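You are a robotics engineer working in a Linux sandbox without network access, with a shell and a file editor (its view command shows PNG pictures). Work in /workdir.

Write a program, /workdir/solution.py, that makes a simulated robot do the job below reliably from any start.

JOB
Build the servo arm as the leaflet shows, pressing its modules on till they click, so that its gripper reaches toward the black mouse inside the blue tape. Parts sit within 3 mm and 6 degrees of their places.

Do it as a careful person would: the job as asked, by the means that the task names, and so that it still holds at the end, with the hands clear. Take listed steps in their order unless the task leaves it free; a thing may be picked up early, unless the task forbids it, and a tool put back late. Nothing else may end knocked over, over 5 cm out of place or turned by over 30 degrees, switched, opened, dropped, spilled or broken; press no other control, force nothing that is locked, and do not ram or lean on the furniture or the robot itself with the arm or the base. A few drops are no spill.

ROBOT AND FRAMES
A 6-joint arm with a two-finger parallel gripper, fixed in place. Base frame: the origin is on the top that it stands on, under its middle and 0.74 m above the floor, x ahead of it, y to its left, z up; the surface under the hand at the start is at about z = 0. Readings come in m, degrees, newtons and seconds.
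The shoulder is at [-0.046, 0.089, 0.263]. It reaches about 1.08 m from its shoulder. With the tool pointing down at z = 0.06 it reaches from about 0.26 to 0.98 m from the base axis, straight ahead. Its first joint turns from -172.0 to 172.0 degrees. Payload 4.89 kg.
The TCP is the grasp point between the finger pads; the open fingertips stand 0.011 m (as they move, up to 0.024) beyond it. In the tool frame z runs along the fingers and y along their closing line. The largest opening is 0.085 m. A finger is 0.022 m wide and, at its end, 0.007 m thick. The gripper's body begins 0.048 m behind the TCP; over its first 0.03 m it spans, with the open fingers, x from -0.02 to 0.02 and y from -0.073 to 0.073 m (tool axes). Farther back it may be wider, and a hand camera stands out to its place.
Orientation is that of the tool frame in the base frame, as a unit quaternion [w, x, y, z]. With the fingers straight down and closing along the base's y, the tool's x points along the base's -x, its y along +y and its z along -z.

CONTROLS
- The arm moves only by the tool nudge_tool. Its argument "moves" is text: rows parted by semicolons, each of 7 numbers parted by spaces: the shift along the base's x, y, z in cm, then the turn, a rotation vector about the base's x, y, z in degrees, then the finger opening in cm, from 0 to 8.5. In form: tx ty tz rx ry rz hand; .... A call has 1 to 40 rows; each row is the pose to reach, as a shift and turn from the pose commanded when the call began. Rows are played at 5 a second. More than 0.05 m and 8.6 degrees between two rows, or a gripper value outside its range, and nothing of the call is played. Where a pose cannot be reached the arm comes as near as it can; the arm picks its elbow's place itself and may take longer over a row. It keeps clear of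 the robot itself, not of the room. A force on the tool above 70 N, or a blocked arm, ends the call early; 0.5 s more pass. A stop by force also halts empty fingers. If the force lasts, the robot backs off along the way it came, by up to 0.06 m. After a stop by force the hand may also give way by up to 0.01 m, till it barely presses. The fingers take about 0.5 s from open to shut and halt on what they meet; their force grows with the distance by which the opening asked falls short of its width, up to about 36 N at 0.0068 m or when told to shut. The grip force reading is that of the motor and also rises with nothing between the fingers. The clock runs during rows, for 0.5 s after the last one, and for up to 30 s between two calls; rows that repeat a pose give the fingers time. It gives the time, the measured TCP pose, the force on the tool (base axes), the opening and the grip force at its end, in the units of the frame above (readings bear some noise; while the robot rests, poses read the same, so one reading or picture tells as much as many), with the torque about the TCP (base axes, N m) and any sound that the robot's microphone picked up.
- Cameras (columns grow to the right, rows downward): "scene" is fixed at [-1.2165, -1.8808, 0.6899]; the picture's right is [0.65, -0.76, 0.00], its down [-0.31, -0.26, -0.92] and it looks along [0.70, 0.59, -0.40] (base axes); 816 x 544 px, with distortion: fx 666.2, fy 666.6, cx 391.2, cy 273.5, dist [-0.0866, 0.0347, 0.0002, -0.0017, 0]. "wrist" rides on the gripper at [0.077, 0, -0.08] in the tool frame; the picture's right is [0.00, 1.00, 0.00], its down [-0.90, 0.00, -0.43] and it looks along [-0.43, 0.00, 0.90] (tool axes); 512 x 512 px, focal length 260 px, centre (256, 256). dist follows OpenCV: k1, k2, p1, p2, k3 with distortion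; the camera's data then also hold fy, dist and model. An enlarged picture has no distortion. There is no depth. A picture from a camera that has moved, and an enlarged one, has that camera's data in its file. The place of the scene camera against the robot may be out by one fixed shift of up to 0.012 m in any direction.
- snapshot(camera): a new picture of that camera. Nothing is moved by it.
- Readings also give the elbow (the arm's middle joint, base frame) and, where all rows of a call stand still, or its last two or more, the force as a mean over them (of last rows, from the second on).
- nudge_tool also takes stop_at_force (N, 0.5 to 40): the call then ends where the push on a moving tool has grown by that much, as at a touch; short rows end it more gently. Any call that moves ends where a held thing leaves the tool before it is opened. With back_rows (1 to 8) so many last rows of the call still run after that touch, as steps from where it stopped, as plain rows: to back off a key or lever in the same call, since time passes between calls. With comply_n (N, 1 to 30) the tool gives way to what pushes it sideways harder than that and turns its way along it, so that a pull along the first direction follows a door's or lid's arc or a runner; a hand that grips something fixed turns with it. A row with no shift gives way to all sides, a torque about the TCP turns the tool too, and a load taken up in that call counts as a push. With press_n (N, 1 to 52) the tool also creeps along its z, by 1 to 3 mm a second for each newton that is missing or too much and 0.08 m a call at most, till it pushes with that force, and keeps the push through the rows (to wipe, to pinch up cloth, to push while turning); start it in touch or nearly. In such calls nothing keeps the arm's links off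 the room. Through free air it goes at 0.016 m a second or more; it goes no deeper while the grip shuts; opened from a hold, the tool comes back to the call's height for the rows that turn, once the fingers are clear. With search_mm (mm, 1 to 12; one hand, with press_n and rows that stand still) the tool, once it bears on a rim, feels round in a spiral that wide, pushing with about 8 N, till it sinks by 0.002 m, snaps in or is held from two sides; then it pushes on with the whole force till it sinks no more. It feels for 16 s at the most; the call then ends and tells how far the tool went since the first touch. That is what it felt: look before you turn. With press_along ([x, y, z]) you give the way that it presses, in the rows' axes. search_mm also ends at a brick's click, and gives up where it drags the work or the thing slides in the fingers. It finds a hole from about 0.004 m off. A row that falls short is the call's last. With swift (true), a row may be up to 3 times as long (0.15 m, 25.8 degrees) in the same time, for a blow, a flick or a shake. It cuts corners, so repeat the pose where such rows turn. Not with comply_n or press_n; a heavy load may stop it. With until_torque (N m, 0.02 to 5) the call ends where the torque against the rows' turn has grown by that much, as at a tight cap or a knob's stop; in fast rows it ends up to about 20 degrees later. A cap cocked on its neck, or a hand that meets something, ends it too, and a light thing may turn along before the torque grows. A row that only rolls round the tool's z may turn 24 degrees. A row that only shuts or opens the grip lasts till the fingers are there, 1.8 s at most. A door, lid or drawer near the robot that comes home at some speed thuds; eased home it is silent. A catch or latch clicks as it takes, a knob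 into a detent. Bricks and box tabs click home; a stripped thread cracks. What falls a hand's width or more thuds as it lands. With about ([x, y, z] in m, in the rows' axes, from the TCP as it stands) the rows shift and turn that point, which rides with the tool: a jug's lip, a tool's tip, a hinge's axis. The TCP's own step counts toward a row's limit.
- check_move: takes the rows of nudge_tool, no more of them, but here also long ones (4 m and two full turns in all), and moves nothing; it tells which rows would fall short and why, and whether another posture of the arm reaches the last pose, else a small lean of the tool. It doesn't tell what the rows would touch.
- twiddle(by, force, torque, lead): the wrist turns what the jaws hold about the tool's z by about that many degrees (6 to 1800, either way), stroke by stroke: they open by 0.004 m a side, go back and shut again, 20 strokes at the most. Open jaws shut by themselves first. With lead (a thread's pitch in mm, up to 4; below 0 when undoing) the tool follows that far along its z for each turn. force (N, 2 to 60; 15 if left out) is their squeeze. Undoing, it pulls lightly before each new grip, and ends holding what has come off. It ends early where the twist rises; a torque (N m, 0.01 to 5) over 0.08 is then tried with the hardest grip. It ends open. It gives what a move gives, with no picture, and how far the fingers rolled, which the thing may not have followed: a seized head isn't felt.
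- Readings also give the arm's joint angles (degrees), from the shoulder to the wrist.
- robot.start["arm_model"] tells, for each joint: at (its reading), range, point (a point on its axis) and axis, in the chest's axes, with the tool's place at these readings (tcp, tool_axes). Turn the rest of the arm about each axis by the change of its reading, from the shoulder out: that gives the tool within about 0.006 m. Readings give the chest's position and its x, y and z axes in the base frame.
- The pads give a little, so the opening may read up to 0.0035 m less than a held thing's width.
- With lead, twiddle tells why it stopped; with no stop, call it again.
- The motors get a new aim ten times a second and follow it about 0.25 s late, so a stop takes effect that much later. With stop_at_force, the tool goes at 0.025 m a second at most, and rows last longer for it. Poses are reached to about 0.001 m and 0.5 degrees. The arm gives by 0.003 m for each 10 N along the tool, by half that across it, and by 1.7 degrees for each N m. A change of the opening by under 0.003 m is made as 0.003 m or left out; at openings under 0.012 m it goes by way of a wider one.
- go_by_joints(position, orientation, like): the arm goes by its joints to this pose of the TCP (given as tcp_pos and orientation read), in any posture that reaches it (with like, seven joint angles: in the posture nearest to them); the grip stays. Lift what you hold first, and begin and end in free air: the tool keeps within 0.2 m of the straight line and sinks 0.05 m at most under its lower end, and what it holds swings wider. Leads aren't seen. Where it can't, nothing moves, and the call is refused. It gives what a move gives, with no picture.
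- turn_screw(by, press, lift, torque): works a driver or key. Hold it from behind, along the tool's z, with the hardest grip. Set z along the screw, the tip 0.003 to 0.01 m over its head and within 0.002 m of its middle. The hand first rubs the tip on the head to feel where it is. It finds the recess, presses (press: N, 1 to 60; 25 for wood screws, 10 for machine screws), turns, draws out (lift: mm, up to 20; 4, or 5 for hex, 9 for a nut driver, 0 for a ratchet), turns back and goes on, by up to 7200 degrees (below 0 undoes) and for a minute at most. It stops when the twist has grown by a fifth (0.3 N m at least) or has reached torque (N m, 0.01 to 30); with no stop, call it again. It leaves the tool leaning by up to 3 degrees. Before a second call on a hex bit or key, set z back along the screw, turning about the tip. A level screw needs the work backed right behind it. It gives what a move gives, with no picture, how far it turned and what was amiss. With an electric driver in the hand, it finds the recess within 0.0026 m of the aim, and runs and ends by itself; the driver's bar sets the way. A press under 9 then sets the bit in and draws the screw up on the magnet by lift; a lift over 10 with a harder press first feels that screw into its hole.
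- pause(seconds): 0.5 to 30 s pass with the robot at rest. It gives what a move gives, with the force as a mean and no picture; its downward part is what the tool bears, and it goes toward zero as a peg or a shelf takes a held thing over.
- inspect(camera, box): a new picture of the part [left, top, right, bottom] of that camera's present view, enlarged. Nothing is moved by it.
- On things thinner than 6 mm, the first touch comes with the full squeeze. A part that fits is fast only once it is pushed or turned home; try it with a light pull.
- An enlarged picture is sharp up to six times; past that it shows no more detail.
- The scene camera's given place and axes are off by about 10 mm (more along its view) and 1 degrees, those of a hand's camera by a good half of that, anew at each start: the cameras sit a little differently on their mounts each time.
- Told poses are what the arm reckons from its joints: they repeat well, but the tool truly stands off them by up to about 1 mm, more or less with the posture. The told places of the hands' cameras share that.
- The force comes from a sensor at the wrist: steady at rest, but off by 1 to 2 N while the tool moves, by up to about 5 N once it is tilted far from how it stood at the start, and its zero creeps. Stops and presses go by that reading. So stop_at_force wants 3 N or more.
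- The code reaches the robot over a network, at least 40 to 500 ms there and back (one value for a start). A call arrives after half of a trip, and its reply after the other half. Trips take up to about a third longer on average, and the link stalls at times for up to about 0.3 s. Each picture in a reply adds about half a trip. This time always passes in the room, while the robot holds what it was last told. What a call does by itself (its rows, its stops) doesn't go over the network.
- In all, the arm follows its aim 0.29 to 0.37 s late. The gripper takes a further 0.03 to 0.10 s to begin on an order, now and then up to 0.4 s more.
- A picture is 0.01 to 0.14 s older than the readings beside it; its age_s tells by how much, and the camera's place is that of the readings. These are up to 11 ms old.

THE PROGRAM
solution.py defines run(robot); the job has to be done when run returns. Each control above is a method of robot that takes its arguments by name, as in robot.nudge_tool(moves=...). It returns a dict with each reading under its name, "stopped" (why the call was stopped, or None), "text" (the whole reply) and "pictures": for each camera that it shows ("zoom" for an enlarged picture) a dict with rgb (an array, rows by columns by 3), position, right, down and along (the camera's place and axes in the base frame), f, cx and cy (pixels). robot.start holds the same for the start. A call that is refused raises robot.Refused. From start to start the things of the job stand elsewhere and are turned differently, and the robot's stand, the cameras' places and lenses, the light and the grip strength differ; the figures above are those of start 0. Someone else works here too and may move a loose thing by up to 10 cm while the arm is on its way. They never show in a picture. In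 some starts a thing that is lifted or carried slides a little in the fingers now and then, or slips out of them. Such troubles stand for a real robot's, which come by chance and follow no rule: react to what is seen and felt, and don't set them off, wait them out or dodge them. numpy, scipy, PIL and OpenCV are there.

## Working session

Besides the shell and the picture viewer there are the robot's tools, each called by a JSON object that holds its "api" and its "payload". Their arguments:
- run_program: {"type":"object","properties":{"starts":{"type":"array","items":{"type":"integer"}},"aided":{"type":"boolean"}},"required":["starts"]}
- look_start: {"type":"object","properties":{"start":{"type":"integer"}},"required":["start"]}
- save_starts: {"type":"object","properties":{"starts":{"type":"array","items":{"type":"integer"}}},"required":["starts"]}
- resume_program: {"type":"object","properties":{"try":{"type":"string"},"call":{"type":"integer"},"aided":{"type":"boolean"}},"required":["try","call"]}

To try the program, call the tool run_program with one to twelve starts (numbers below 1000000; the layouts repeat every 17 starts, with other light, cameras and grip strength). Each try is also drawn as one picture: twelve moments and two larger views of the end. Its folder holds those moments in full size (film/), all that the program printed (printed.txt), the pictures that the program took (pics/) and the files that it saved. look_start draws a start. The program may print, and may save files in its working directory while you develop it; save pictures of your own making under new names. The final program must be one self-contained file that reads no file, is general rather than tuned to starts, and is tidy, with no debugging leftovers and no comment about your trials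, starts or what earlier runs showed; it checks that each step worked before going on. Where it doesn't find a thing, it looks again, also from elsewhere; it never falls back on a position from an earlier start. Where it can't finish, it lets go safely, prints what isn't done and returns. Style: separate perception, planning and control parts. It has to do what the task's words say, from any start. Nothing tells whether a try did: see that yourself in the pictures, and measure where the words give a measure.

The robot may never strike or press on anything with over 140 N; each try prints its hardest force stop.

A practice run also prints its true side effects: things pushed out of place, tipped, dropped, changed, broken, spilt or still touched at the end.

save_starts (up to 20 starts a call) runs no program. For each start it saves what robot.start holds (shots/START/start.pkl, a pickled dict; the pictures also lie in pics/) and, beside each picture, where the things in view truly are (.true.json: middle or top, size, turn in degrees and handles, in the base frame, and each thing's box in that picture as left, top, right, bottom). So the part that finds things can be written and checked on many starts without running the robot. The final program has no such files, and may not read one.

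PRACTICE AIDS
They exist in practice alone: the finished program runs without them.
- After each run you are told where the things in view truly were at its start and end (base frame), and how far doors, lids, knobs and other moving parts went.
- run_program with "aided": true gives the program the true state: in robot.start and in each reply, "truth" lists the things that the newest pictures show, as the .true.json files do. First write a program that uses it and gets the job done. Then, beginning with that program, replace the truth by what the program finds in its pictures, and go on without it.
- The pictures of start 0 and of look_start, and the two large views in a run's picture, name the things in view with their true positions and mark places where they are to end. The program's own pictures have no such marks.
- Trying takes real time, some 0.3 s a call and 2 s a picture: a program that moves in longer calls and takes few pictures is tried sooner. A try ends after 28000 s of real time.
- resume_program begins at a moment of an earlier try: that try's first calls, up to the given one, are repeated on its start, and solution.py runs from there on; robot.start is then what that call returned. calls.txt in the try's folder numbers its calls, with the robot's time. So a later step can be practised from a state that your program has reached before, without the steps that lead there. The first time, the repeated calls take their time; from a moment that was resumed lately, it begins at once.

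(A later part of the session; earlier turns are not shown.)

```bash
cd /workdir; wc -l src/*.py; cat src/40_planning.py
```

```text
   289 src/10_geometry.py
   165 src/20_kit.py
   277 src/30_edges.py
   282 src/35_search.py
   253 src/37_survey.py
   711 src/40_planning.py
   149 src/50_control.py
   543 src/60_job.py
  2669 total


# ======================================================================================
# Planning
# ======================================================================================

HOVER = 60.0                # how far before a grasp the hand stops to look
EASY_REACH = 620.0          # the distance from the shoulder at which the arm moves most freely
PLAY = 1.2                  # by how much a socket can turn on its peg
STANDING = 0.9995           # the cosine of the tilt up to which a part counts as upright


class Kinematics:
    """The arm's joint angles and links for a tool pose, with the elbow up and the wrist down."""

    def __init__(self, start):
        model = start['arm_model']
        points, axes = np.array(model['point']) * 1000, np.array(model['axis'])
        side = axes[1]
        self.shoulder = np.array(start['chest position']) * 1000 + points[0]
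        self.offset = (points[6] - points[0]) @ side
        self.upper, self.fore = (np.linalg.norm(np.cross(points[b] - points[a], side)) for a, b in ((1, 3), (3, 4)))
        self.wrist = abs((points[6] - points[4]) @ axes[5])
        self.hand = (np.array(model['tcp']) * 1000 - points[5]) @ axes[6]
        self.limits = np.delete(np.array(model['range']), 2, axis=0) + [3, -3]
        self.limits[1, 0] = -13         # the elbow stays out of the space behind the robot
        self.limits[2] = (9, 157)
        self.limits[4] = (25, 155)

    def solve(self, tool):
        """Joint angles and the links as (end, end, radius); None where the pose is out of reach."""
        along = tool[:3, 2]
        centre = tool[:3, 3] - self.hand * along
        x, y, _ = centre - self.shoulder
        if np.hypot(x, y) < self.offset + 12:
            return None
        swing = np.degrees(np.arctan2(y, x) - np.arcsin(self.offset / np.hypot(x, y)))
        ahead, side = heading(swing), heading(swing + 90)
        stub = unit(np.array([-along[2] * side[1], along[2] * side[0], along[0] * side[1] - along[1] * side[0]]))
        knuckle = centre - self.wrist * stub
        out, up = (knuckle - self.shoulder) @ ahead, knuckle[2] - self.shoulder[2]
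        cosine = (out ** 2 + up ** 2 - self.upper ** 2 - self.fore ** 2) / (2 * self.upper * self.fore)
        if abs(cosine) > 1:
            return None
        bend = np.arccos(cosine)
        lean = np.arctan2(out, up) - np.arctan2(self.fore * np.sin(bend), self.upper + self.fore * cosine)
        pitch = lean + bend - np.arctan2(-stub[2], stub @ ahead)
        roll = np.arctan2(tool[:3, 1] @ stub, -tool[:3, 0] @ stub)
        joints = np.r_[swing, np.degrees([lean, bend, pitch, np.arccos(np.clip(along @ side, -1, 1)), roll])]
        if (joints < self.limits[:, 0]).any() or (joints > self.limits[:, 1]).any():
            return None
        elbow = self.shoulder + self.upper * (ahead * np.sin(lean) + np.array(Z) * np.cos(lean))
        aside = self.offset * side
        links = [(self.shoulder + aside, elbow + aside, 62), (elbow, elbow + aside, 62), (elbow, knuckle - aside, 50),
                 (knuckle - aside - 20 * side, knuckle, 46), (knuckle - 25 * stub, centre, 44),
                 (centre - 25 * along, centre + 90 * along, 44)]
        return joints, links

    def reaches(self, tool):
        return self.solve(tool) is not None

    def eased(self, tool, roll):
        """A pose close by that takes the joints away from their ends."""
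        outward = unit((tool[:3, 3] - self.shoulder) * (1, 1, 0))
        shift = 12 * outward * np.sign(EASY_REACH - self.radius(tool[:3, 3]))
        return shifted(tool, shift) @ pose(yaw=np.clip(roll, -165, 165) - roll)

    def roll(self, tool):
        return self.solve(tool)[0][5]

    def radius(self, points):
        return np.linalg.norm((points - self.shoulder)[..., :2], axis=-1)

    def serves(self, point):
        """Whether a point lies clear of the robot's own base and not far beyond its reach."""
        return 160 < self.radius(point) < 1170

    def bearing(self, point):
        return np.degrees(np.arctan2(point[1] - self.shoulder[1], point[0] - self.shoulder[0]))

    def coordinates(self, tool):
        """Bearing, radius, height, lean (x, y) and yaw; the yaw follows the last joint's winding."""
        x, y, _ = tool[:3, 3] - self.shoulder
        along = tool[:3, 2]
        lean = unit([along[1], -along[0], 0]) * np.degrees(np.arccos(np.clip(-along[2], -1, 1)))
        bearing, yaw = np.degrees(np.arctan2(y, x)), yaw_of(turn(-lean) @ tool[:3, :3] @ DOWNWARD)
        solved = self.solve(tool)
        wound = solved[0][0] - solved[0][5] if solved else bearing
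        return np.array([bearing, np.hypot(x, y), tool[2, 3], lean[0], lean[1], wound + wrap(yaw - wound)])

    def tool_at(self, values):
        bearing, radius, height, lean_x, lean_y, yaw = values
        place = np.r_[self.shoulder[:2] + radius * heading(bearing)[:2], height]
        return pose(place, turn((lean_x, lean_y, 0)) @ turn((0, 0, yaw)) @ DOWNWARD)


@dataclass
class Scene:
    """What the robot knows of the table."""
    table: float                                    # the height below which nothing may go
    board: np.ndarray = None
    wall: np.ndarray = None                         # a frame whose y axis points out of the free space
    ground: np.ndarray = None                       # the sides of a region that surely is table
    loose: dict = field(default_factory=dict)       # name of a part: its pose
    built: dict = field(default_factory=dict)       # name of a part: its pose on the board
    fixtures: list = field(default_factory=list)    # (shape, pose)
    clutter: np.ndarray = field(default_factory=lambda: np.zeros((0, 3)))
    barred: list = field(default_factory=list)      # poses of the tool that it could not get to

    def structure(self):
        """The board and the parts on it as (shape, pose) in the board's frame."""
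        return [(BOARD, np.eye(4))] + [(PARTS[name].shape, place) for name, place in self.built.items()]

    def lying_free(self):
        """The parts on the board that no click holds."""
        return [name for name in self.built if not PARTS[name].clicks]

    def assembly(self):
        """The same as one shape."""
        return Shape(*[Solid(solid.material, apply(place, solid.points))
                       for shape, place in self.structure() for solid in shape.solids])

    def things(self, without=None):
        """All known things as (shape, pose)."""
        found = [(PARTS[name].shape, place) for name, place in self.loose.items() if name != without] + self.fixtures
        if self.board is not None:
            found += [(shape, self.board @ place) for shape, place in self.structure()]
        return found

    def around(self, point, distance, without=None):
        """The known things that come within about a distance of a point, seen from above."""
        return [(shape, place) for shape, place in self.things(without)
                if np.linalg.norm((apply(place, shape.middle) - point)[:2]) < distance + shape.radius]

    def floors(self, spot, reach):
        """The levels near a spot on which a dropped part may lie, as (middle, reach)."""
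        tops = collections.defaultdict(list)
        for solid in self.assembly().solids:
            corners = apply(self.board, solid.points)
            if np.linalg.norm((corners - spot)[:, :2], axis=1).min() < reach or not tops:
                tops[round((solid.high[2] - DECK) / 14)].append(corners)
        found = [(np.r_[spot[:2], self.table], reach)]
        for level, corners in tops.items():
            low, high = (pick(np.concatenate(corners), 0)[:2] for pick in (np.min, np.max))
            low, high = np.maximum(low - 15, spot[:2] - reach), np.minimum(high + 15, spot[:2] + reach)
            if (low < high).all():
                found.append((np.r_[(low + high) / 2, self.table + DECK + 14 * level], (high - low).max() / 2))
        return found

    def levels(self, point):
        """The heights of the table, and of the board if it lies near a point."""
        over_board = (np.abs(apply(inverse(self.board), point)[:2]) < BOARD.high[:2] + 20).all()
        return [self.table] + [self.table + DECK] * int(over_board)

    def cloud(self, without=None):
        return np.concatenate([apply(place, surface(shape)) for shape, place in self.things(without)] + [self.clutter])

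    def before(self, name):
        """The scene as it will be when it is a part's turn."""
        done = list(PARTS)[:list(PARTS).index(name)]
        return replace(self, built={**{other: pose(PARTS[other].seat) for other in done}, **self.built},
                       loose={other: place for other, place in self.loose.items() if other not in done})

    def enclose(self):
        """Bounds the free space by the leaflets' backs, and takes what lies between the known things for table."""
        corners = np.concatenate([apply(place, shape.corners) for shape, place in self.things()])
        self.wall = self.board @ pose((0, max(apply(inverse(self.board), corners)[:, 1].max(), 380), 0))
        feet = np.concatenate([apply(place, shape.corners) for shape, place in self.things() if shape is not LEAFLET])
        self.ground = ConvexHull(feet[:, :2]).equations

    def note(self, name, place):
        """Takes in where a part was found; what was taken for clutter there is that part."""
        self.loose[name] = place
        lifted = np.c_[self.clutter[:, :2], np.full(len(self.clutter), apply(place, PARTS[name].shape.middle)[2])]
        self.clutter = self.clutter[PARTS[name].shape.gap(apply(inverse(place), lifted)) > 16]

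    def true_seat(self, name, seat):
        """A part's seat as the part under it really stands; the play of their joint takes up some of a twist."""
        part = PARTS[name]
        if not part.parent:
            return seat
        under = self.built[part.parent]
        twist = wrap(yaw_of(under), PARTS[part.parent].period)
        error = under @ inverse(pose(PARTS[part.parent].seat, yaw=yaw_of(under) - twist))
        return spun(error @ seat, part.mate, -np.clip(twist, -PLAY, PLAY))

    def in_the_way(self, name):
        """The loose parts that lie where a part is to go."""
        seated = [(PARTS[name].shape, self.board @ pose(PARTS[name].seat))]
        return [other for other, place in self.loose.items()
                if other != name and overlaps(PARTS[other].shape, place, seated, -4.0)]

    def bars(self, tool):
        return any(is_near(tool, other, 12, 8) for other in self.barred)


def box_gaps(boxes, points):
    """The least distance from each box to some points."""
    if not len(points):
        return np.full(len(boxes), np.inf)
    outside = np.maximum(boxes[:, None, 0] - points, points - boxes[:, None, 1])
    return (np.sqrt((np.maximum(outside, 0) ** 2).sum(2)) + np.minimum(outside.max(2), 0)).min(1)


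def distances_to_line(points, first, second):
    share = np.clip((points - first) @ (second - first) / ((second - first) ** 2).sum(), 0, 1)
    return np.linalg.norm(points - first - share[:, None] * (second - first), axis=1)


CORNERS = np.array(list(itertools.product((0, 1), repeat=3)))


def box_corners(boxes, frame):
    return apply(frame, boxes[:, CORNERS, np.arange(3)])


def lowest(boxes, frame):
    return box_corners(boxes, frame)[..., 2].min()


@dataclass
class Load:
    """A part in the fingers."""
    name: str
    width: float            # between the pads
    hold: np.ndarray        # the part's pose in the tool's frame

    @property
    def shape(self):
        return PARTS[self.name].shape


class Space:
    """Tells how far the hand, its load and the arm keep from the things on the table."""

    def __init__(self, kinematics, scene, without=None):
        self.kinematics, self.scene, self.table = kinematics, scene, scene.table
        cloud = scene.cloud(without)
        self.points = cloud[cloud[:, 0].argsort()]
        self.columns = self.points.T.copy()
        tall = cloud[cloud[:, 2] > 45]
        self.tall = tall[np.unique(np.round(tall / 10), axis=0, return_index=True)[1]]

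    def near(self, boxes, frame, within):
        """The least gap between some boxes and the things, counted up to a limit."""
        bounds = np.array([boxes[:, 0].min(0) - within, boxes[:, 1].max(0) + within])
        corners = box_corners(bounds[None], frame)[0]
        low, high = corners.min(0), corners.max(0)
        slab = slice(*np.searchsorted(self.columns[0], (low[0], high[0])))
        _, y, z = self.columns[:, slab]
        close = self.points[slab][(y > low[1]) & (y < high[1]) & (z > low[2]) & (z < high[2])]
        local = (close - frame[:3, 3]) @ frame[:3, :3]
        return min(box_gaps(boxes, local[((local > bounds[0]) & (local < bounds[1])).all(1)]).min(), within)

    def room(self, tool, opening, load=None, within=30.0):
        """The least gap, counted up to a limit; below zero where the pose is blocked or out of reach."""
        solved = self.kinematics.solve(tool)
        if solved is None:
            return -100.0
        boxes = hand_boxes(opening)
        if lowest(boxes[:2], tool) < self.table + 1.2:
            return -100.0
        gap = min(self.near(boxes[:6], tool, within), self.near(boxes[6:], tool, within),
                  lowest(boxes[4:], tool) - self.table)
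        if self.scene.wall is not None:
            gap = min(gap, -box_corners(boxes, inverse(self.scene.wall) @ tool)[..., 1].max())
        for first, second, radius in solved[1][2:]:
            gap = min(gap, min(first[2], second[2]) - radius - self.table)
        for first, second, radius in solved[1]:
            if len(self.tall) and min(first[2], second[2]) - radius - within < self.tall[:, 2].max():
                gap = min(gap, distances_to_line(self.tall, first, second).min() - radius - 6)
        if load is not None:
            place = tool @ load.hold
            gap = min(gap, self.near(load.shape.bounds, place, within), foot(load.shape, place)[2] - self.table)
        return gap

    def sees(self, eye, spot):
        """Whether nothing tall stands between an eye and a spot."""
        return not len(self.tall) or distances_to_line(self.tall, spot + 40 * unit(eye - spot), eye).min() > 18

    def room_along(self, tools, opening, load=None, needed=-99.0):
        least = np.inf
        for tool in tools:
            least = min(least, self.room(tool, opening, load))
            if least < needed:
                break
        return least


def straight(first, second, spacing=20.0):
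    """Poses on the straight way between two poses, without the first."""
    shift, spin = second[:3, 3] - first[:3, 3], turn_of(second[:3, :3] @ first[:3, :3].T)
    count = int(max(np.linalg.norm(shift) / spacing, np.linalg.norm(spin) / 6)) + 1
    return [pose(first[:3, 3] + shift * k / count, turn(spin * k / count) @ first[:3, :3]) for k in range(1, count + 1)]
< truncated lines 304-437 >
...imum(size, 1) + np.maximum(4 - floor_gaps[good], 0) / 2
    firm = (high - low > -0.5).all(0) & (size > 6) & (lever < 4 * size)
    return sorted(zip(costs[firm], widths[good][firm], spots[good][firm]), key=score)


def stretches(values):
    """The ranges along the closing line that are tried: all of a part, or the two ends of a long one."""
    low, high = values.min() - 20, values.max() + 20
    return [(low, high)] if high - low < 150 else [(low, low + 70), (high - 70, high)]


def closing_lines(part, up, rough):
    """The lines along which the fingers may close on a part, each with the width that it must have, if any."""
    if rough:
        ways = itertools.product(range(0, 180, 15), (0, -0.18, 0.18))
        return [(unit(heading(angle) + (0, 0, rise)) @ laid(part.shape, up)[:3, :3], None) for angle, rise in ways]
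    lines = [(np.array(line, float), None) for line in (X, Y, Z)]
    if part.round_piece:
        axis, diameter = part.round_piece
        lines += [(turn(np.multiply(axis, angle)) @ Y, diameter) for angle in range(15, 180, 15) if angle != 90]
    return [(line, wanted) for line, wanted in lines if abs(line @ up) < 0.6]


@functools.cache
def grips(name, up, rough):
    """All ways to hold a part that lies with some direction up: (cost, width, the tool's pose in its frame).

    Rough grips need not be square to its faces; they are good only for dragging it.
    """
    part, up, found = PARTS[name], unit(up), []
    for (closing, wanted), lean in itertools.product(closing_lines(part, up, rough), np.arange(-67.5, 68, 7.5)):
        axes = finger_axes(closing, up, lean)
        points = (surface(part.shape) - part.shape.centroid) @ axes
        for low, high in stretches(points[:, 1]):
            piece, chosen = points[(points[:, 1] > low) & (points[:, 1] < high)], []
            for cost, width, spot in pad_places(piece, up @ axes, 6.0 if rough else 0.3):
                fits = abs(width - (wanted or width)) < 1 and low + 12 < spot[1] - width / 2 < high - 12 - width
                alike = [other for wide, other in chosen if abs(wide - width) < 8]
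                if fits and len(alike) < 5 and all(np.linalg.norm(spot - other) > 9 for other in alike):
                    chosen.append((width, spot))
                    tool = pose(part.shape.centroid, axes) @ pose(spot - (0, 0, tip_reach(width)))
                    cost += lean_cost(lean) + 5 * abs(closing @ up) + abs(spot[1]) / 10
                    found += [(cost, width, tool @ pose(yaw=yaw)) for yaw in (0, 180)]
    return sorted(found, key=score)


def grips_at(name, place, rough=False):
    return [(cost, width, place @ tool) for cost, width, tool in grips(name, tuple(place[2, :3].round(2)), rough)]


@dataclass
class Pick:
    """How to take a part: the tool's pose, the opening on the way in, and the gap that leaves."""
    load: Load
    tool: np.ndarray
    opening: float
    room: float
    rough: bool = False

    @property
    def hover(self):
        return self.tool @ pose((0, 0, -HOVER))


def plan_pick(space, name, place, width, tool):
    """The best opening for taking a part with the tool at a pose; None if the hand has no room."""
    if not space.kinematics.reaches(tool) or space.scene.bars(tool):
        return None
    own = apply(inverse(tool) @ place, surface(PARTS[name].shape))
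    shut_room = space.room(tool, width)
    if shut_room < 1 or box_gaps(hand_boxes(width)[2:], own).min() < 0:
        return None
    best, way = None, [tool @ pose((0, 0, -back)) for back in (0, 15, 35, HOVER)]
    for extra in (18, 12, 8, 5):
        opening = min(width + extra, FULL_OPENING)
        swept = hand_boxes(opening)
        swept[:, 0, 2] -= HOVER
        if box_gaps(swept, own).min() < 1.5:
            continue
        room = min(space.room_along(way, opening, needed=1.0), shut_room, extra / 2)
        if room > 1.0 and (best is None or room > best.room):
            best = Pick(Load(name, width, inverse(tool) @ place), tool, opening, room)
        if room >= extra / 2:
            break
    return best


def seat_room(space, load, seat):
    """The hand's room as it puts a load on its seat, opens and draws back."""
    tool = space.scene.board @ seat @ inverse(load.hold)
    way = [tool, shifted(tool, (0, 0, 20)), shifted(tool, (0, 0, 50)), tool @ pose((0, 0, -HOVER))]
    return -1.0 if space.scene.bars(tool) else space.room_along(way, load.width + 8, needed=0.8)


def seatings(space, name, place):
    """Ways to take and seat a standing part with the tool upright: (cost, pick, the part's pose on the board)."""
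    part = PARTS[name]
    turns = [(spin, 1) for spin in np.arange(0, 360, part.period)] if part.period < 180 else [(0, 1), (0, -1)]
    for (rank, pinch), (spin, flip) in itertools.product(enumerate(part.pinches), turns):
        start = place @ pose(yaw=spin)
        pick = plan_pick(space, name, start, pinch.width, pinch_pose(pinch, start, flip))
        end_spins = [spin] if part.shape.words else np.arange(0, 360, max(part.period, 90))
        for seat in [pose(part.seat, yaw=end_spin) for end_spin in end_spins if pick]:
            room = seat_room(space, pick.load, seat)
            if room < 0.8:
                continue
            tool = space.scene.board @ seat @ inverse(pick.load.hold)
            rolls = np.array([space.kinematics.roll(pick.tool), space.kinematics.roll(tool)])
            cost = abs(rolls[0] - rolls[1]) / 200 + np.maximum(abs(rolls) - 160, 0).sum() / 2
            room_above = space.room(shifted(tool, (0, 0, 45)), pinch.width + 8)
            cost -= min(pick.room, 7) + 0.5 * min(room, 4) + 0.1 * room_above
            cost += 1.5 * rank * (not part.round_piece) + max(abs(rolls[1]) - 120, 0) * part.keyed_unseen
            yield cost, pick, seat


def plan_seating(space, name, place):
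    """The best way to take a part to its seat: (pick, the part's pose on the board), or None."""
    if place[2, 2] < STANDING:
        return None
    best = min(seatings(space, name, place), key=score, default=None)
    if best is None and not PARTS[name].clicks and len(space.scene.built) > list(PARTS).index(name):
        return plan_slipping_in(space, name, place)
    return best and best[1:]


def plan_slipping_in(space, name, place):
    """Like plan_seating, but with the tool leaning, for a part that has to go back under the built arm."""
    seat = pose(PARTS[name].seat)
    for _, width, tool in grips_at(name, place):
        if seat_room(space, Load(name, width, inverse(tool) @ place), seat) > 2:
            pick = plan_pick(space, name, place, width, tool)
            if pick:
                return pick, seat
    return None


def free_spots(space, shape, near, count=24):
    """Spots on the table with room for a shape; best are the roomy ones near a point and in easy reach."""
    scene = space.scene
    spots = Grid.about(scene.board, 640, 20.0).all_points().reshape(-1, 3)
    spots = spots[(spots[:, :2] @ scene.ground[:, :2].T + scene.ground[:, 2]).max(1) < 0]
    clear = KDTree(space.points[:, :2]).query(spots[:, :2])[0] - (shape.high - shape.low)[:2].min() / 2
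    awkward = np.maximum(abs(space.kinematics.radius(spots) - EASY_REACH) - 230, 0)
    cost = np.linalg.norm(spots - near, axis=1) / 90 - np.minimum(clear, 65) / 9 + awkward / 25
    chosen = []
    for spot in spots[clear > 18][np.argsort(cost[clear > 18])]:
        if len(chosen) < count and all(np.linalg.norm(spot - other) > 45 for other in chosen):
            chosen.append(spot)
    return chosen


def improves(before, after):
    """Whether a part has come much nearer to standing, by the cosines of its tilts."""
    return after > min(before + 0.2, 0.99)


def best_release(load, standing):
    """How best to let a load go on the table so that it stands, or comes nearer to it: (cost, up, up at rest)."""
    ups, ends = topples(load.shape)
    seen = ups @ load.hold[:3, :3].T
    floor = (apply(load.hold, load.shape.corners) @ seen.T).min(0)
    gaps = [(box_corners(hand_boxes(load.width + extra), np.eye(4)) @ seen.T).min(1) - floor for extra in (0, 12)]
    gaps = np.minimum(*gaps)
    tipping = angle_between(ups, ends)
    costs = 7 * (1 - ends[:, 2]) + 4 * (ends[:, 2] < 0.99) + 20 * ~improves(standing, ends[:, 2])
    costs += (tipping > 1) * (3 + tipping / 7) + lean_cost(angle_between(seen, -np.array(Z))) + 5 * np.abs(seen[:, 1])
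    able = (gaps[:4].min(0) > 1.8) & (gaps[4:].min(0) > 5) & (seen[:, 2] < -0.38) & (np.abs(seen[:, 1]) < 0.72)
    best = np.where(able & (ends[:, 2] > standing - 0.2), costs, np.inf)
    return best.min(), ups[best.argmin()], ends[best.argmin()]


def transfers(space, name, place):
    """Ways to take a part and let it go nearer to standing, about the best first: (pick, up, up at rest)."""
    options = []
    for cost, width, tool in grips_at(name, place):
        if space.kinematics.reaches(tool):
            more, up, end = best_release(Load(name, width, inverse(tool) @ place), place[2, 2])
            options += [(cost + more, width, tool, up, end)] * int(np.isfinite(more))
    waiting = []
    for cost, width, tool, up, end in sorted(options, key=score):
        while waiting and waiting[0][0] <= cost:
            yield waiting.pop(0)[1:]
        pick = plan_pick(space, name, place, width, tool)
        if pick:
            waiting = sorted(waiting + [(cost + max(6 - pick.room, 0), pick, up, end)], key=score)
    yield from (option[1:] for option in waiting)


def plan_transfer(space, name, place, accept):
    """Takes a part and lays it down elsewhere: (pick, (its pose when let go, its pose at rest)), or None."""
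    shape, refused = PARTS[name].shape, set()
    spots = free_spots(space, shape, foot(shape, place))
    for pick, up, end in itertools.islice(transfers(space, name, place), 30):
        held, budget = laid(shape, up), 12
        fallen = toppled(shape, held, end)
        for spot in spots:
            options = []
            for there in (pose(spot, yaw=yaw) for yaw in range(0, 360, 30)):
                tool, final = there @ held @ inverse(pick.load.hold), there @ fallen
                key = (*spot, *final[:2, :3].round(1).ravel())
                if key in refused or space.scene.bars(tool) or not space.kinematics.reaches(tool):
                    continue
                clear = min(space.near(shape.bounds, each, 50) for each in (there @ held, final))
                way = [tool @ pose((0, 0, -back)) for back in (0, 30, HOVER)] + [shifted(tool, (0, 0, 30))]
                if clear > 18 and space.room_along(way, pick.load.width + 12, needed=4) >= 4:
                    spun = abs(space.kinematics.roll(tool) - space.kinematics.roll(pick.tool))
                    options.append((spun / 15 - clear, key, there @ held, final))
            for _, key, goal, final in sorted(options, key=score)[:3]:
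                if accept(final):
                    return pick, (goal, final)
                refused.add(key)
                budget -= 1
            if budget <= 0:
                break
    return None


def easy_to_seat(space, name, place):
    return place[2, 2] > STANDING and any(pick.room >= 4 and space.room(pick.hover, pick.opening) >= 15
                                          for _, pick, _ in seatings(space, name, place))


def plan_remedy(kinematics, scene, name):
    """A transfer that brings a part to where it can be seated from, or at least be brought nearer to standing."""
    now, then = Space(kinematics, scene, name), Space(kinematics, scene.before(name), name)

    def accept(place):
        if place[2, 2] > STANDING:
            return easy_to_seat(then, name, place)
        return any(improves(place[2, 2], end[2]) for _, _, end in itertools.islice(transfers(now, name, place), 3))

    return plan_transfer(now, name, scene.loose[name], accept)


def plan_drag(space, name, place):
    """For a part that no firm grip gets at: a rough pick, and the shift that drags it to a better spot."""
    shape, ground, spot = PARTS[name].shape, space.scene.ground, foot(PARTS[name].shape, place)

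    def drawback(shift):
        awkward = max(abs(space.kinematics.radius(spot + shift) - EASY_REACH) - 200, 0)
        outside = max((ground[:, :2] @ (spot + shift)[:2] + ground[:, 2]).max(), 0)
        return awkward + 2 * outside - space.near(shape.bounds, shifted(place, shift), 60) / 2

    def steps(start, shift):
        return straight(start, shifted(start, shift), 10)

    needed = space.near(shape.bounds, place, 5) - 1
    shifts = sorted((length * heading(angle) for length in (35, 70) for angle in range(0, 360, 20)), key=drawback)
    shifts = [shift for shift in shifts if drawback(shift) < drawback(np.zeros(3)) - 8
              and all(space.near(shape.bounds, step, 5) >= needed for step in steps(place, shift))]
    for _, width, tool in grips_at(name, place, rough=True) if shifts else ():
        pick = plan_pick(space, name, place, width, tool)
        for shift in shifts if pick else ():
            if space.room_along(steps(tool, shift) + [shifted(pick.hover, shift)], pick.opening, needed=1) > 1:
                return replace(pick, rough=True), shift
    return None


def blocker(kinematics, scene, name):
    """A neighbour that can be moved, and without which a part could be taken; None if there is none."""
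    movable = scene.loose | {other: scene.board @ scene.built[other] for other in scene.lying_free()}
    distances = {other: difference(place, scene.loose[name])[0] for other, place in movable.items() if other != name}
    for other in sorted((other for other in distances if distances[other] < 170), key=distances.get):
        built = {key: seat for key, seat in scene.built.items() if key != other}
        freed = replace(scene, built=built, loose={key: place for key, place in scene.loose.items() if key != other})
        if next(transfers(Space(kinematics, freed, name), name, scene.loose[name]), None) and \
                plan_remedy(kinematics, replace(freed, loose={**scene.loose, other: movable[other]}), other):
            return other
    return None


def plan_push(space, name, place):
    """The tool's pose with its shut fingertips on top of a part, over its socket; None if there is no room."""
    part = PARTS[name]
    above = np.r_[part.mate[:2], part.shape.high[2] + 10]
    top = above - np.array(Z) * part.shape.cast(above, -np.array([Z], float))[0][0]
    own, options = apply(place, surface(part.shape)), []
    for yaw in range(0, 360, 90):
        tool = place @ pose(top, attitude(yaw)) @ pose((0, 0, -tip_reach(0)))
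        proud = -box_gaps(hand_boxes(0), apply(inverse(tool), own)).min()
        room = space.room_along([shifted(tool, (0, 0, up)) for up in (0, 30)], 0)
        if room > 2 and proud < 0.6:
            options.append((room - abs(space.kinematics.roll(tool)) / 30, tool))
    return max(options, key=score)[1] if options else None
```

```bash
cd /workdir; sed -n 300,440p src/40_planning.py
```

```text
    change = goal - start
    length = np.hypot(np.radians(change[0]) * max(start[1], goal[1]), change[1])
    count = int(max(length / 22, (abs(change[5]) + np.hypot(*change[3:5])) / 6)) + 1
    corners = []
    for share in np.linspace(0, 1, count + 1):
        values = start + share * change
        for level in np.r_[np.arange(height, min(start[2], goal[2]), -12.0), values[2]]:
            tool = kinematics.tool_at(np.r_[values[:2], level, values[3:]])
            if kinematics.reaches(tool):
                corners.append(tool)
                break
        else:
            return None
    corners = [first] + corners + [second]
    legs = [(a, b) for a, b in zip(corners, corners[1:]) if max(difference(a, b)) > 0.01]
    return [tool for a, b in legs for tool in straight(a, b, 25)] or [second]


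def arcs(space, first, second, opening, load=None, cruise=0.0, margin=22.0):
    """Ways between two poses: those that keep a margin, the lowest first, and then the roomiest of the others."""
    ends = min(space.room(first, opening, load), space.room(second, opening, load))
    needed = min(margin, ends - 1.5)
    least, tight = min(3.0, needed - 1), []
    for height in max(first[2, 3], second[2, 3], cruise) + np.array([0, 25, 50, 80, 115, 150, 200, 260, 330]):
        tools = arc(space.kinematics, first, second, height)
        if tools is None:
            continue
        between = [tool for tool in tools if min(np.linalg.norm((tool - end)[:2, 3]) for end in (first, second)) > 35]
        room = space.room_along(tools, opening, load, least)
        if room >= needed and space.room_along(between, opening, load, margin) >= margin:
            yield tools
        elif room > least:
            tight.append((room - height / 100, tools))
    yield from (tools for _, tools in sorted(tight, key=score, reverse=True))


def way_out(space, tool, opening, load):
    """Poses that lead from a pose to one from which the hand can rise, if something overhangs it."""
    needed = min(space.room(tool, opening, load), 10) - 1.5
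    for distance in (0, 40, 80, 130):
        options = []
        for angle in range(0, 360, 30 if distance else 360):
            way = straight(tool, shifted(tool, distance * (heading(angle) + (0, 0, 0.15))), 10)
            above = [shifted(way[-1], (0, 0, rise)) for rise in range(20, 240, 20)]
            above = list(itertools.takewhile(space.kinematics.reaches, above))
            room = space.room_along(way + above, opening, load, needed)
            if room >= needed:
                options.append((room + space.room(way[-1], opening, load), way))
        if options:
            return max(options, key=score)[1]
    return [tool]


def routes(space, first, second, opening, load=None, cruise=0.0):
    """Ways between two poses: arcs from one to the other, or else arcs that begin and end a little aside."""
    direct = arcs(space, first, second, opening, load, cruise)
    best = next(direct, None)
    if best is not None:
        yield best
        yield from direct
    else:
        out, back = (way_out(space, end, opening, load) for end in (first, second))
        for between in arcs(space, out[-1], back[-1], opening, load, cruise):
            yield out + between + back[::-1] + [second]


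def attitude(yaw, toward=0.0, lean=0.0):
    """The tool's axes: turned by a yaw, and leaning so that the fingers point toward a bearing."""
    return turn(heading(toward - 90) * lean) @ turn((0, 0, yaw)) @ DOWNWARD


def viewpoints(space, lens, spot, distance, yaw, lean, unhidden=False):
    """Free poses from which the camera sees a spot along the fingers.

    Those come first that are nearest to a wished yaw and lean (outward, leftward), both from the spot's bearing.
    """
    bearing = space.kinematics.bearing(spot)
    options = itertools.product((0, 50, -50, 100, -100, 180), range(-40, 41, 10), (-30, -20, 0, 20, 30), (0, 90))
    for spin, outward, leftward, farther in sorted(
            options, key=lambda o: abs(o[0]) / 4 + np.hypot(o[1] - lean[0], o[2] - lean[1]) + o[3] / 5):
        slant = np.hypot(outward, leftward)
        axes = attitude(bearing + yaw + spin, bearing + np.degrees(np.arctan2(leftward, outward)), slant)
        away = (distance + farther) / np.cos(np.radians(slant)) ** 0.7
        tool = pose(spot - axes[:, 2] * away - axes @ lens.mount[:3, 3], axes)
        if space.room(tool, FULL_OPENING) >= 20 and (not unhidden or space.sees((tool @ lens.mount)[:3, 3], spot)):
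            yield tool


def finger_axes(closing, up, lean=0.0):
    """The tool's axes for closing along a line, with the fingers pointing down but for a lean about that line."""
    along = turn(closing * lean) @ unit(closing * (closing @ up) - up)
    return np.c_[np.cross(closing, along), closing, along]


def pinch_pose(pinch, place, flip):
    """The tool's pose for a pinch on a standing part."""
    axes = finger_axes(np.array(pinch.closing, float) * flip, np.array(Z))
    return place @ pose(pinch.point, axes) @ pose((0, 0, pinch.depth - tip_reach(pinch.width)))


def lean_cost(lean):
    return np.abs(lean) / 25 + (lean / 40) ** 2


def extremes(values, masks):
    """The least and the greatest of some values within each of several masks."""
    return np.array([np.where(masks, values, 1e3).min(-1), np.where(masks, values, -1e3).max(-1)])


def pad_places(points, up, slack):
    """Where the pads would meet two opposite faces of a part that lies on a table: (cost, width, point).

    All is in the tool's axes, about the part's centroid; the point lies between the fingertips.
    The slack is by how much the faces may be out of square.
    """
    x, y, z = points.T
    slides, tips = (grid.ravel() for grid in np.meshgrid(np.arange(x.min() // 5 + 1, x.max() / 5) * 5,
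                                                         np.arange(z.min() + 7, z.max() + 8, 3.5)))
    aside, behind = np.abs(x - slides[:, None]), tips[:, None] - z
    met = (aside < 10) & (behind > 1) & (behind < 36)
    sides, inner = extremes(y, (aside < 12.5) & (behind > -1.5)), extremes(y, met & (aside < 6))
    widths, spots = sides[1] - sides[0], np.c_[slides, sides.mean(0), tips]
    floor_gaps = spots @ up - 11 * abs(up[0]) - (widths / 2 + 12) * abs(up[1]) - (points @ up).min()
    good = (np.abs(sides - inner).max(0) < slack) & (widths > 7) & (widths < 74) & (floor_gaps > 2.2)
    faces = [met[good] & (np.abs(y - side[good, None]) < slack + 0.4) for side in sides]
    bounds = np.array([[extremes(values, face) for values in (x, z)] for face in faces])
    low, high = bounds[:, :, 0].max(0), bounds[:, :, 1].min(0)
    size, lever = np.linalg.norm(np.maximum(high - low, 0), axis=0), np.linalg.norm(low + high, axis=0) / 2
    costs = (30 + 1.5 * lever) / np.maximum(size, 1) + np.maximum(4 - floor_gaps[good], 0) / 2
    firm = (high - low > -0.5).all(0) & (size > 6) & (lever < 4 * size)
    return sorted(zip(costs[firm], widths[good][firm], spots[good][firm]), key=score)


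def stretches(values):
    """The ranges along the closing line that are tried: all of a part, or the two ends of a long one."""
    low, high = values.min() - 20, values.max() + 20
    return [(low, high)] if high - low < 150 else [(low, low + 70), (high - 70, high)]


def closing_lines(part, up, rough):
    """The lines along which the fingers may close on a part, each with the width that it must have, if any."""
```

```bash
cd /workdir; cat src/50_control.py
```

```text
# ======================================================================================
# Control
# ======================================================================================

GIVE = 0.37                 # mm by which the arm yields to each newton along the tool
MOST_TRIES = 12             # for each part
MOST_TILT = 5.0             # of a part in the fingers that is to be pressed home


class Trouble(Exception):
    """A step did not go as planned."""


SETBACKS = (Trouble, ValueError, LookupError, cv2.error)    # also what a fit raises on a picture that shows too little


class Arm:
    """Moves the tool and takes pictures."""

    def __init__(self, robot):
        self.robot = robot
        self.lens = Lens()
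        self.opening = FULL_OPENING         # as last asked for
        self.camera_offsets = []
        self.sounds = []
        self.note(robot.start)
        self.aim = self.tool

    def note(self, reply):
        w, x, y, z = reply['orientation']
        self.tool = pose(np.array(reply['tcp_pos']) * 1000, Rotation.from_quat([x, y, z, w]).as_matrix())
        self.width = reply['width'] * 1000
        self.roll = reply['joint angles'][-1]
        self.force = np.array(reply['ft_force'])
        self.torque = np.array(reply['ft_torque'])
        return reply

    def call(self, control, **arguments):
        """Uses one of the robot's controls and listens for sounds."""
        try:
            reply = control(**arguments)
        except self.robot.Refused as refusal:
            raise Trouble(f'the robot refused: {refusal}') from refusal
        for line in reply.get('text', '').splitlines():
            if line.startswith('heard'):
                self.sounds += re.findall('[a-z]+', line)[1:]
        return reply

    def clicked(self):
        return 'snap' in self.sounds or 'click' in self.sounds

    def rows(self, tools):
        """Poses as the text of rows."""
        rows, spin = [], np.zeros(3)
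        for tool in tools:
            short = turn_of(tool[:3, :3] @ self.aim[:3, :3].T)
            spin = min((short, short - 360 * unit(short)), key=lambda way: np.linalg.norm(way - spin))
            rows.append(np.r_[(tool[:3, 3] - self.aim[:3, 3]) / 10, spin, self.opening / 10])
        return '; '.join(' '.join(f'{value:.3f}' for value in row) for row in rows)

    def can_follow(self, tools):
        """Asks the robot whether it could go through the poses."""
        some = tools[::-1][::len(tools) // 40 + 1][::-1]
        return 'fall short' not in self.call(self.robot.check_move, moves=self.rows(some))['text']

    def play(self, tools, opening=None, **options):
        """Plays poses as rows, in one call."""
        self.opening = self.opening if opening is None else float(np.clip(opening, 0, FULL_OPENING))
        reply = self.note(self.call(self.robot.nudge_tool, moves=self.rows(tools), **options))
        if 'press_n' in options:
            self.aim = self.tool @ pose((0, 0, -GIVE * self.force @ self.tool[:3, 2]))
        elif reply['stopped'] or difference(tools[-1], self.tool)[0] > 2:
            self.aim = shifted(self.tool, -GIVE * self.force * (np.linalg.norm(self.force) > 4))
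        else:
            self.aim = blend(tools[-1], self.tool, 0.5)
        if 'left the tool' in (reply['stopped'] or ''):
            raise Trouble('the part slipped out of the fingers')
        return reply

    def follow(self, tools, opening=None, speed=1.0):
        """Goes through the poses, starting and ending gently."""
        rows = pace([self.aim] + list(tools), speed)
        rows += [rows[-1]] * 2
        for first in range(0, len(rows), 40):
            reply = self.play(rows[first:first + 40], opening)
            if reply['stopped']:
                raise Trouble(f"the arm stopped on its way: {reply['stopped']}")
        if difference(rows[-1], self.tool)[0] > 2:
            self.play(straight(self.aim, rows[-1])[:38] + [rows[-1]] * 2)
        if difference(rows[-1], self.tool)[0] > 5:
            raise Trouble('the arm fell short of its aim')

    def move(self, tool, opening=None, speed=1.0):
        self.follow(straight(self.aim, tool), opening, speed)

    def feel(self, tool, force, spacing=5.0):
        """Goes straight to a pose unless the tool meets something; tells whether it did."""
        rows = straight(self.aim, tool, spacing)
        return bool(self.play(rows[:39] + [rows[:39][-1]], stop_at_force=force)['stopped'])

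    def ease(self):
        """Takes the push off the tool."""
        for _ in range(3):
            if -self.force @ self.tool[:3, 2] < 3:
                break
            self.play([self.tool] * 3)

    def fingers(self, opening, rows=3):
        return self.play([self.aim] * rows, opening)

    def view(self, points=None, pad=1.25, window=None):
        """A picture; enlarged on the given points or window, if any."""
        if points is not None:
            whole = self.robot.start['pictures']['wrist']
            pixels = View(whole, self.tool, self.width, self.lens).pixels(points)
            side = whole['rgb'].shape[0]
            low, high = np.clip(pixels.min(0), 0, side), np.clip(pixels.max(0), 0, side)
            size = int(np.clip((high - low).max() * pad, side / 5, side - 2))
            left, top = np.clip((low + high - size) / 2, 0, side - size)
            window = (left, top, left + size, top + size)
        if window is None:
            picture = self.call(self.robot.snapshot, camera='wrist')['pictures']['wrist']
        else:
            picture = self.call(self.robot.inspect, camera='wrist', box=[int(v) for v in window])['pictures']['zoom']
        axes = Rotation.from_matrix(np.c_[picture['right'], picture['down'], picture['along']]).as_matrix()
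        told = pose(np.array(picture['position']) * 1000, axes) @ inverse(TOLD_MOUNT)
        self.camera_offsets.append(told[:3, 3] - self.tool[:3, 3])
        told = shifted(told, -np.mean(self.camera_offsets, axis=0))
        return View(picture, blend(self.tool, told, 0.5), self.width, self.lens)


def blend(first, second, share):
    step = turn_of(second[:3, :3] @ first[:3, :3].T)
    return pose(first[:3, 3] + share * (second - first)[:3, 3], turn(step * share) @ first[:3, :3])


def pace(tools, speed):
    """Rows along a path, within the limits of a row and slower at both ends."""
    efforts = [max(shift / 44, spin / 8) / speed for shift, spin in map(difference, tools, tools[1:])]
    marks = np.r_[0, np.cumsum(efforts)] + np.arange(len(tools)) * 1e-9
    count = int(np.ceil(marks[-1] + 1.2))
    steps = np.minimum(np.minimum(np.arange(1, count + 1), np.arange(count, 0, -1)) * 0.4, 1)
    while steps.sum() < marks[-1]:
        steps = np.insert(steps, len(steps) // 2, 1.0)
    places = np.interp(np.cumsum(steps) / steps.sum() * marks[-1], marks, np.arange(len(tools)))
    return [blend(tools[min(int(at), len(tools) - 2)], tools[min(int(at), len(tools) - 2) + 1],
                  at - min(int(at), len(tools) - 2)) for at in places]
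```

```bash
cd /workdir; sed -n 1,300p src/60_job.py
```

```text
class Scout:
    """Moves the hand about, and keeps the scene up to date from what its camera sees."""

    AHEAD = (120, 0, 392, 272)      # the part of the picture that looks along the fingers

    def __init__(self, robot):
        self.arm = Arm(robot)
        self.kinematics = Kinematics(robot.start)
        self.scene = Scene(table=LEAFLET.high[2])
        self.load = None
        self.doubtful = []          # the parts that the survey saw poorly or not at all

    def space(self, without=None):
        return Space(self.kinematics, self.scene, without)

    def go(self, tool, opening=None, then=()):
        """Travels to a pose, if there is a free way to it and the arm can go on to the poses after it."""
        arm = self.arm
        if not self.kinematics.reaches(arm.aim):
            arm.move(self.kinematics.eased(arm.aim, arm.roll), speed=0.5)
        cruise = 0 if self.load else self.scene.table + 175
        ways = routes(self.space(), arm.aim, tool, max(opening or 0, arm.width), self.load, cruise)
        for way in itertools.islice(ways, 3):
            if arm.can_follow(way + list(then)):
                arm.follow(way, opening)
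                return True
        return False

    def face(self, spot, distance, yaw=0, lean=(0, 0), unhidden=False):
        """Brings the camera over a spot, with the hand empty and open; tells whether it could."""
        tools = viewpoints(self.space(), self.arm.lens, spot, distance, yaw, lean, unhidden)
        return any(self.go(tool, FULL_OPENING) for tool in itertools.islice(tools, 6))

    def look_round(self, spot, distance, radius, leans, unhidden=False):
        """Enlarged views of the table round a spot, one for each wished lean."""
        ring = np.add(spot, [radius * heading(angle) for angle in range(0, 360, 30)])
        yaw = -100 if apply(inverse(self.scene.board), spot)[1] > 0 else 100
        return [self.arm.view(ring, 1.1) for lean in leans if self.face(spot, distance, yaw, lean, unhidden)]

    def find_board(self):
        """Finds the board, and with it the camera's true place on the hand."""
        arm, kinematics = self.arm, self.kinematics
        start = kinematics.coordinates(arm.aim)
        arm.move(kinematics.tool_at([start[0], max(start[1], 465), max(start[2], 380), *start[3:]]), FULL_OPENING)
        for bearing in (0, 35, -35, 70, -70):
            if not self.go(kinematics.tool_at([bearing, 465, 420, 0, 0, bearing])):
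                continue
            view = arm.view()
            arm.lens.table = table_colour([view])
            board = find_board(view, kinematics.shoulder * (1, 1, 0) + 600 * heading(bearing))
            if board is None:
                continue
            wishes = ((0, (0, 0)), (0, (20, 0)), (70, (0, 20)), (130, (10, 0)), (-70, (-10, -20)), (-150, (0, 0)))
            views = [arm.view(apply(board, BOARD.points))
                     for yaw, lean in wishes if self.face(board[:3, 3], 440, yaw, lean)]
            if len(views) >= 4:
                rough = guess_mount(arm.lens, views, [fit_board(board, view).place for view in views])
                board = calibrate_fully(arm.lens, views, rough)
                if board is not None:
                    self.scene.board = pose(board[:3, 3], yaw=yaw_of(board))
                    return
            arm.lens.mount = TOLD_MOUNT.copy()
        raise Trouble('the base board was not found')

    def sweep(self, columns, rows, distance):
        """A wide and an enlarged view from over each of some points in the board's frame."""
        views = []
        for number, x in enumerate(columns):
            for y in rows[::1 if number % 2 else -1]:
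                spot = apply(self.scene.board, (x, y, 0))
                if self.kinematics.serves(spot) and self.face(spot, distance, -100 if y > 0 else 100):
                    views += [self.arm.view(), self.arm.view(window=self.AHEAD)]
        return views

    def survey(self):
        """Finds the parts and all else that stands round the board."""
        scene = self.scene
        kinds = {name: (part.shape, part.period) for name, part in PARTS.items()} | {'stand': (STAND, 180)}
        views = self.sweep((-400, -200, 0, 200, 400), (-200, 0, 200), 470)
        self.arm.lens.table = table_colour(views[1::2])
        leaflets = [(LEAFLET, place) for place in find_leaflets(views, scene.board)]
        found = {}
        for rows in ((), (-100, 100), (-290, 0, 230)):
            views += self.sweep((-500, -300, -100, 100, 300, 440), rows, 430)
            relief = Relief(Grid.about(scene.board, (660, 440), 4.0), views)
            known = [(BOARD, scene.board)] + leaflets + [(kinds[name][0], found[name][1]) for name in found]
            spots = [spot for spot in relief.spots(known) if self.kinematics.serves(spot)]
            found |= recognise({name: kind for name, kind in kinds.items() if name not in found}, spots, views, known)
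            if found.keys() >= PARTS.keys():
                break
        self.doubtful = [name for name in PARTS if name not in found or found[name][0] < SURE_MERIT]
        scene.table = scene.board[2, 3]
        scene.loose = {name: found[name][1] for name in PARTS if name in found}
        scene.fixtures = leaflets + [(STAND, found[name][1]) for name in found if name not in PARTS]
        scene.clutter = relief.clutter(scene.things())
        scene.enclose()

    def sightings(self, name):
        """Looks for a part, first where it was thought to be and then all over the table: (merit, pose) in turn."""
        part, scene = PARTS[name], self.scene
        regions = [(apply(scene.board, (x, 0, 0)), 330, 480) for x in (-280, 280)]
        if name in scene.loose:
            spot = np.r_[foot(part.shape, scene.loose[name])[:2], scene.table]
            regions = [(spot, 150, 340), (spot, 300, 480)] + regions
        for middle, reach, distance in regions:
            views = self.look_round(middle, distance, reach + 20, ((20, 0), (0, 20), (0, -20)))
            others = scene.around(middle, 1.5 * reach, name)
            guesses = [(merit, place) for tile in tiles(middle, reach) if views
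                       for merit, place in seek(part, views, scene.floors(*tile), others)
                       if self.kinematics.serves(foot(part.shape, place))]
            for merit, place in far_apart(part.shape, guesses, 4):
                plain = merit > 0.8 and foot(part.shape, place)[2] < scene.table + 5 and not part.shape.words
                yield (merit, place) if plain else self.look_closely(name, place)

    def search(self, name):
        """Looks for a part till it is clearly seen, else takes the best sighting; tells whether there was one."""
        best, found = LEAST_MERIT, None
        for merit, place in self.sightings(name):
            if merit > min(best + 0.05, CLEAR_MERIT):
                best, found = merit, place
            if best > CLEAR_MERIT:
                break
        if found is not None:
            self.scene.note(name, found)
        return found is not None

    def find_again(self, name):
        if not self.search(name):
            raise Trouble(f'the {name} was not found')

    def look_closely(self, name, guess):
        """Looks from several sides at what may be a part: (merit, pose)."""
        part, scene = PARTS[name], self.scene
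        spot = apply(guess, part.shape.middle)
        views = self.look_round(spot, 270, part.shape.radius + 35, ((0, 0), (30, 0), (-10, 30), (-10, -30)), True)
        if len(views) < 2:
            return 0.0, guess
        return study(part, guess, views, scene.levels(spot), scene.around(spot, 150, name))

    def find_board_again(self):
        scene = self.scene
        views = self.look_round(scene.board[:3, 3], 520, 260, ((20, 0), (0, 20), (0, -20)))
        found = refit_board(scene.assembly(), scene.board, views) if views else None
        if found is None or not np.nanmedian(found.support) > 0.5:
            raise Trouble('the base board was not found')
        scene.board = found.place

    def check(self, name, least=LEAST_MERIT):
        """Looks at a loose part from where the hand is; tells whether it is about where it should be."""
        part, place = PARTS[name], self.scene.loose[name]
        view = self.arm.view(apply(place, part.shape.corners), 1.7)
        merit, seen = examine(part, place, [view], self.scene.around(place[:3, 3], 120, name))
        if merit > least:
            self.scene.loose[name] = seen
        return merit > least


class Builder(Scout):
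    """Takes the parts and builds them in."""

    def __init__(self, robot):
        super().__init__(robot)
        self.taken_at = None        # the tool's pose when it shut on the load
        self.in_hand = None         # how the load looked when its hold was last known
        self.unsure = set()         # the things that have to be looked for
        self.shaken = False         # whether something fell since the parts that lie free on the board were checked

    def holding(self):
        return self.load is not None and self.arm.width > 0.5 * self.load.width and self.arm.opening == 0

    def locate(self):
        """Looks for all things whose place is not sure."""
        while self.doubtful:
            self.search(self.doubtful.pop())
            self.scene.enclose()
        if 'board' in self.unsure:
            self.find_board_again()
            self.unsure.discard('board')
        for name in [name for name in PARTS if name in self.unsure]:
            self.find_again(name)
            self.unsure.discard(name)

    def take(self, name, planner):
        """Picks a part up as a planner says, and gives what it planned for it; None if there is no plan."""
        scene, confirmed = self.scene, False
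        for _ in range(8):
            plan, expected = planner(), scene.loose[name]
            if plan is None:
                return None
            pick, goal = plan
            if not self.go(pick.hover, pick.opening, [pick.tool]):
                scene.barred.append(pick.tool)
            elif self.check(name) or confirmed:
                if is_near(expected, scene.loose[name], 3, 4):
                    self.grip(pick, scene.loose[name] @ inverse(expected) @ pick.tool)
                    return goal
            else:
                self.find_again(name)
                confirmed = coincide(PARTS[name].shape, expected, scene.loose[name], 4)
        self.unsure.add(name)
        raise Trouble(f'the {name} could not be approached')

    def grip(self, pick, tool):
        """Goes down on a part, shuts the fingers, and lifts it."""
        arm, load = self.arm, replace(pick.load)
        place = tool @ load.hold
        arm.move(tool @ pose((0, 0, -35)))
        self.unsure.add(load.name)
        if arm.feel(tool, 7):
            self.scene.barred.append(tool)
            raise Trouble(f'the fingers met something at the {load.name}')
        arm.fingers(0, 4)
        if not (-load.width / 2 if pick.rough else -4.5) < arm.width - load.width < 2.5:
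            arm.fingers(pick.opening)
            self.scene.barred.append(tool)
            raise Trouble(f'the fingers did not close on the {load.name}')
        load.hold = load.hold.copy()
        load.hold[[0, 2], 3] = (inverse(arm.tool) @ place)[[0, 2], 3]
        self.in_hand = fit_hold(load.shape, load.hold, arm.view(apply(place, load.shape.corners), 1.4),
                                self.scene.around(place[:3, 3], 80, load.name))
        self.load, self.taken_at = load, tool
        del self.scene.loose[load.name]
        self.unsure.discard(load.name)
        arm.move(shifted(arm.aim, (0, 0, 2 if pick.rough else 26)))

    def bring(self, place, height):
        """Carries the load to some height over a pose, and gives a view of it there."""
        arm, load = self.arm, self.load
        end = place @ inverse(load.hold)
        if not self.go(shifted(end, (0, 0, height)), then=[end]):
            self.scene.barred.append(end)
            raise Trouble(f'there is no way to carry the {load.name}')
        if not self.holding():
            raise Trouble(f'the {load.name} slipped out')
        view = arm.view(np.r_[apply(arm.tool @ load.hold, load.shape.corners), apply(place, load.shape.corners)], 1.4)
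        slide = slide_in_hand(load.shape, self.in_hand, view, self.scene.around(place[:3, 3], 150))
        if slide is None:
            raise Trouble(f'the {load.name} has moved far in the fingers')
        load.hold, self.in_hand.place = slide @ load.hold, slide @ self.in_hand.place
        return view

    def let_go(self):
        """Opens the fingers, draws the hand back, and gives the pose in which the load was left."""
        arm, load = self.arm, self.load
        arm.ease()
        place = arm.tool @ load.hold
        arm.fingers(min(load.width + 9, FULL_OPENING))
        self.load, self.scene.loose[load.name] = None, place
        arm.move(arm.aim @ pose((0, 0, -HOVER)))
        return place

    def put_down(self, place, final):
        """Lets the load go on the table in one pose, from which it is to come to rest in another."""
        name = self.load.name
        self.bring(place, 26)
        self.arm.feel(shifted(place @ inverse(self.load.hold), (0, 0, -4)), 4, 2.0)
        self.let_go()
        self.scene.loose[name] = final
        if not (is_near(place, final, 1, 1) and self.check(name, 0.7)):
            self.unsure.add(name)

    def aim_at(self, name, seat):
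        """Brings the load over its seat: (the seat as it is found, the tool's pose that puts the load home)."""
        scene, load, part = self.scene, self.load, PARTS[name]
        for height in sorted({0, part.mate[2]}, reverse=True):
            view = self.bring(scene.board @ scene.true_seat(name, seat), height + part.travel + 35)
        if part.clicks and angle_between(-load.hold[:3, 2], np.array(Z)) > MOST_TILT:
            raise Trouble(f'the {name} has tilted in the fingers')
        held = view.tool @ load.hold
        if part.round_piece and part.round_piece[0] == Z and not part.keyed_unseen:
            load.hold = spun(load.hold, part.mate, fit_spin(load.shape, held, view, []))
        if part.parent:
            under, place = PARTS[part.parent], scene.board @ scene.built[part.parent]
            others = [thing for thing in scene.around(place[:3, 3], 150) if thing[0] is not under.shape]
            twist = fit_spin(under.shape, place, view, others + [(load.shape, held)])
            if abs(twist) > PLAY:
                scene.built[part.parent] = spun(scene.built[part.parent], under.mate, twist)
        seat = scene.true_seat(name, seat)
        return seat, self.board_under(part, seat, view) @ seat @ inverse(load.hold)

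    def board_under(self, part, seat, view):
        """The board's pose as a view of the load over its seat shows it; a clear view of its deck corrects it."""
        scene, others = self.scene, [(part.shape, view.tool @ self.load.hold)]
        found = fit_mate(scene.assembly(), scene.board, apply(seat, part.mate), [view], others, 4 if part.parent else 6)
        clear = found.support[0] > 0.88 and not part.parent
        if found.support[0] < 0.4 or difference(found.place, scene.board)[0] > (6 if clear else 3):
            self.unsure.add('board')
            raise Trouble('the board is not where it was')
        if clear:
            scene.board = pose(np.r_[found.place[:2, 3], scene.table], yaw=yaw_of(found.place))
        return found.place if found.support[0] > 0.6 else scene.board

    def insert(self, part, end):
        """Lowers the load till it has slid on to its seat; tells whether it has."""
        arm = self.arm

        def sunk():
            return arm.tool[2, 3] - end[2, 3] < max(part.travel - 4, 4)
```

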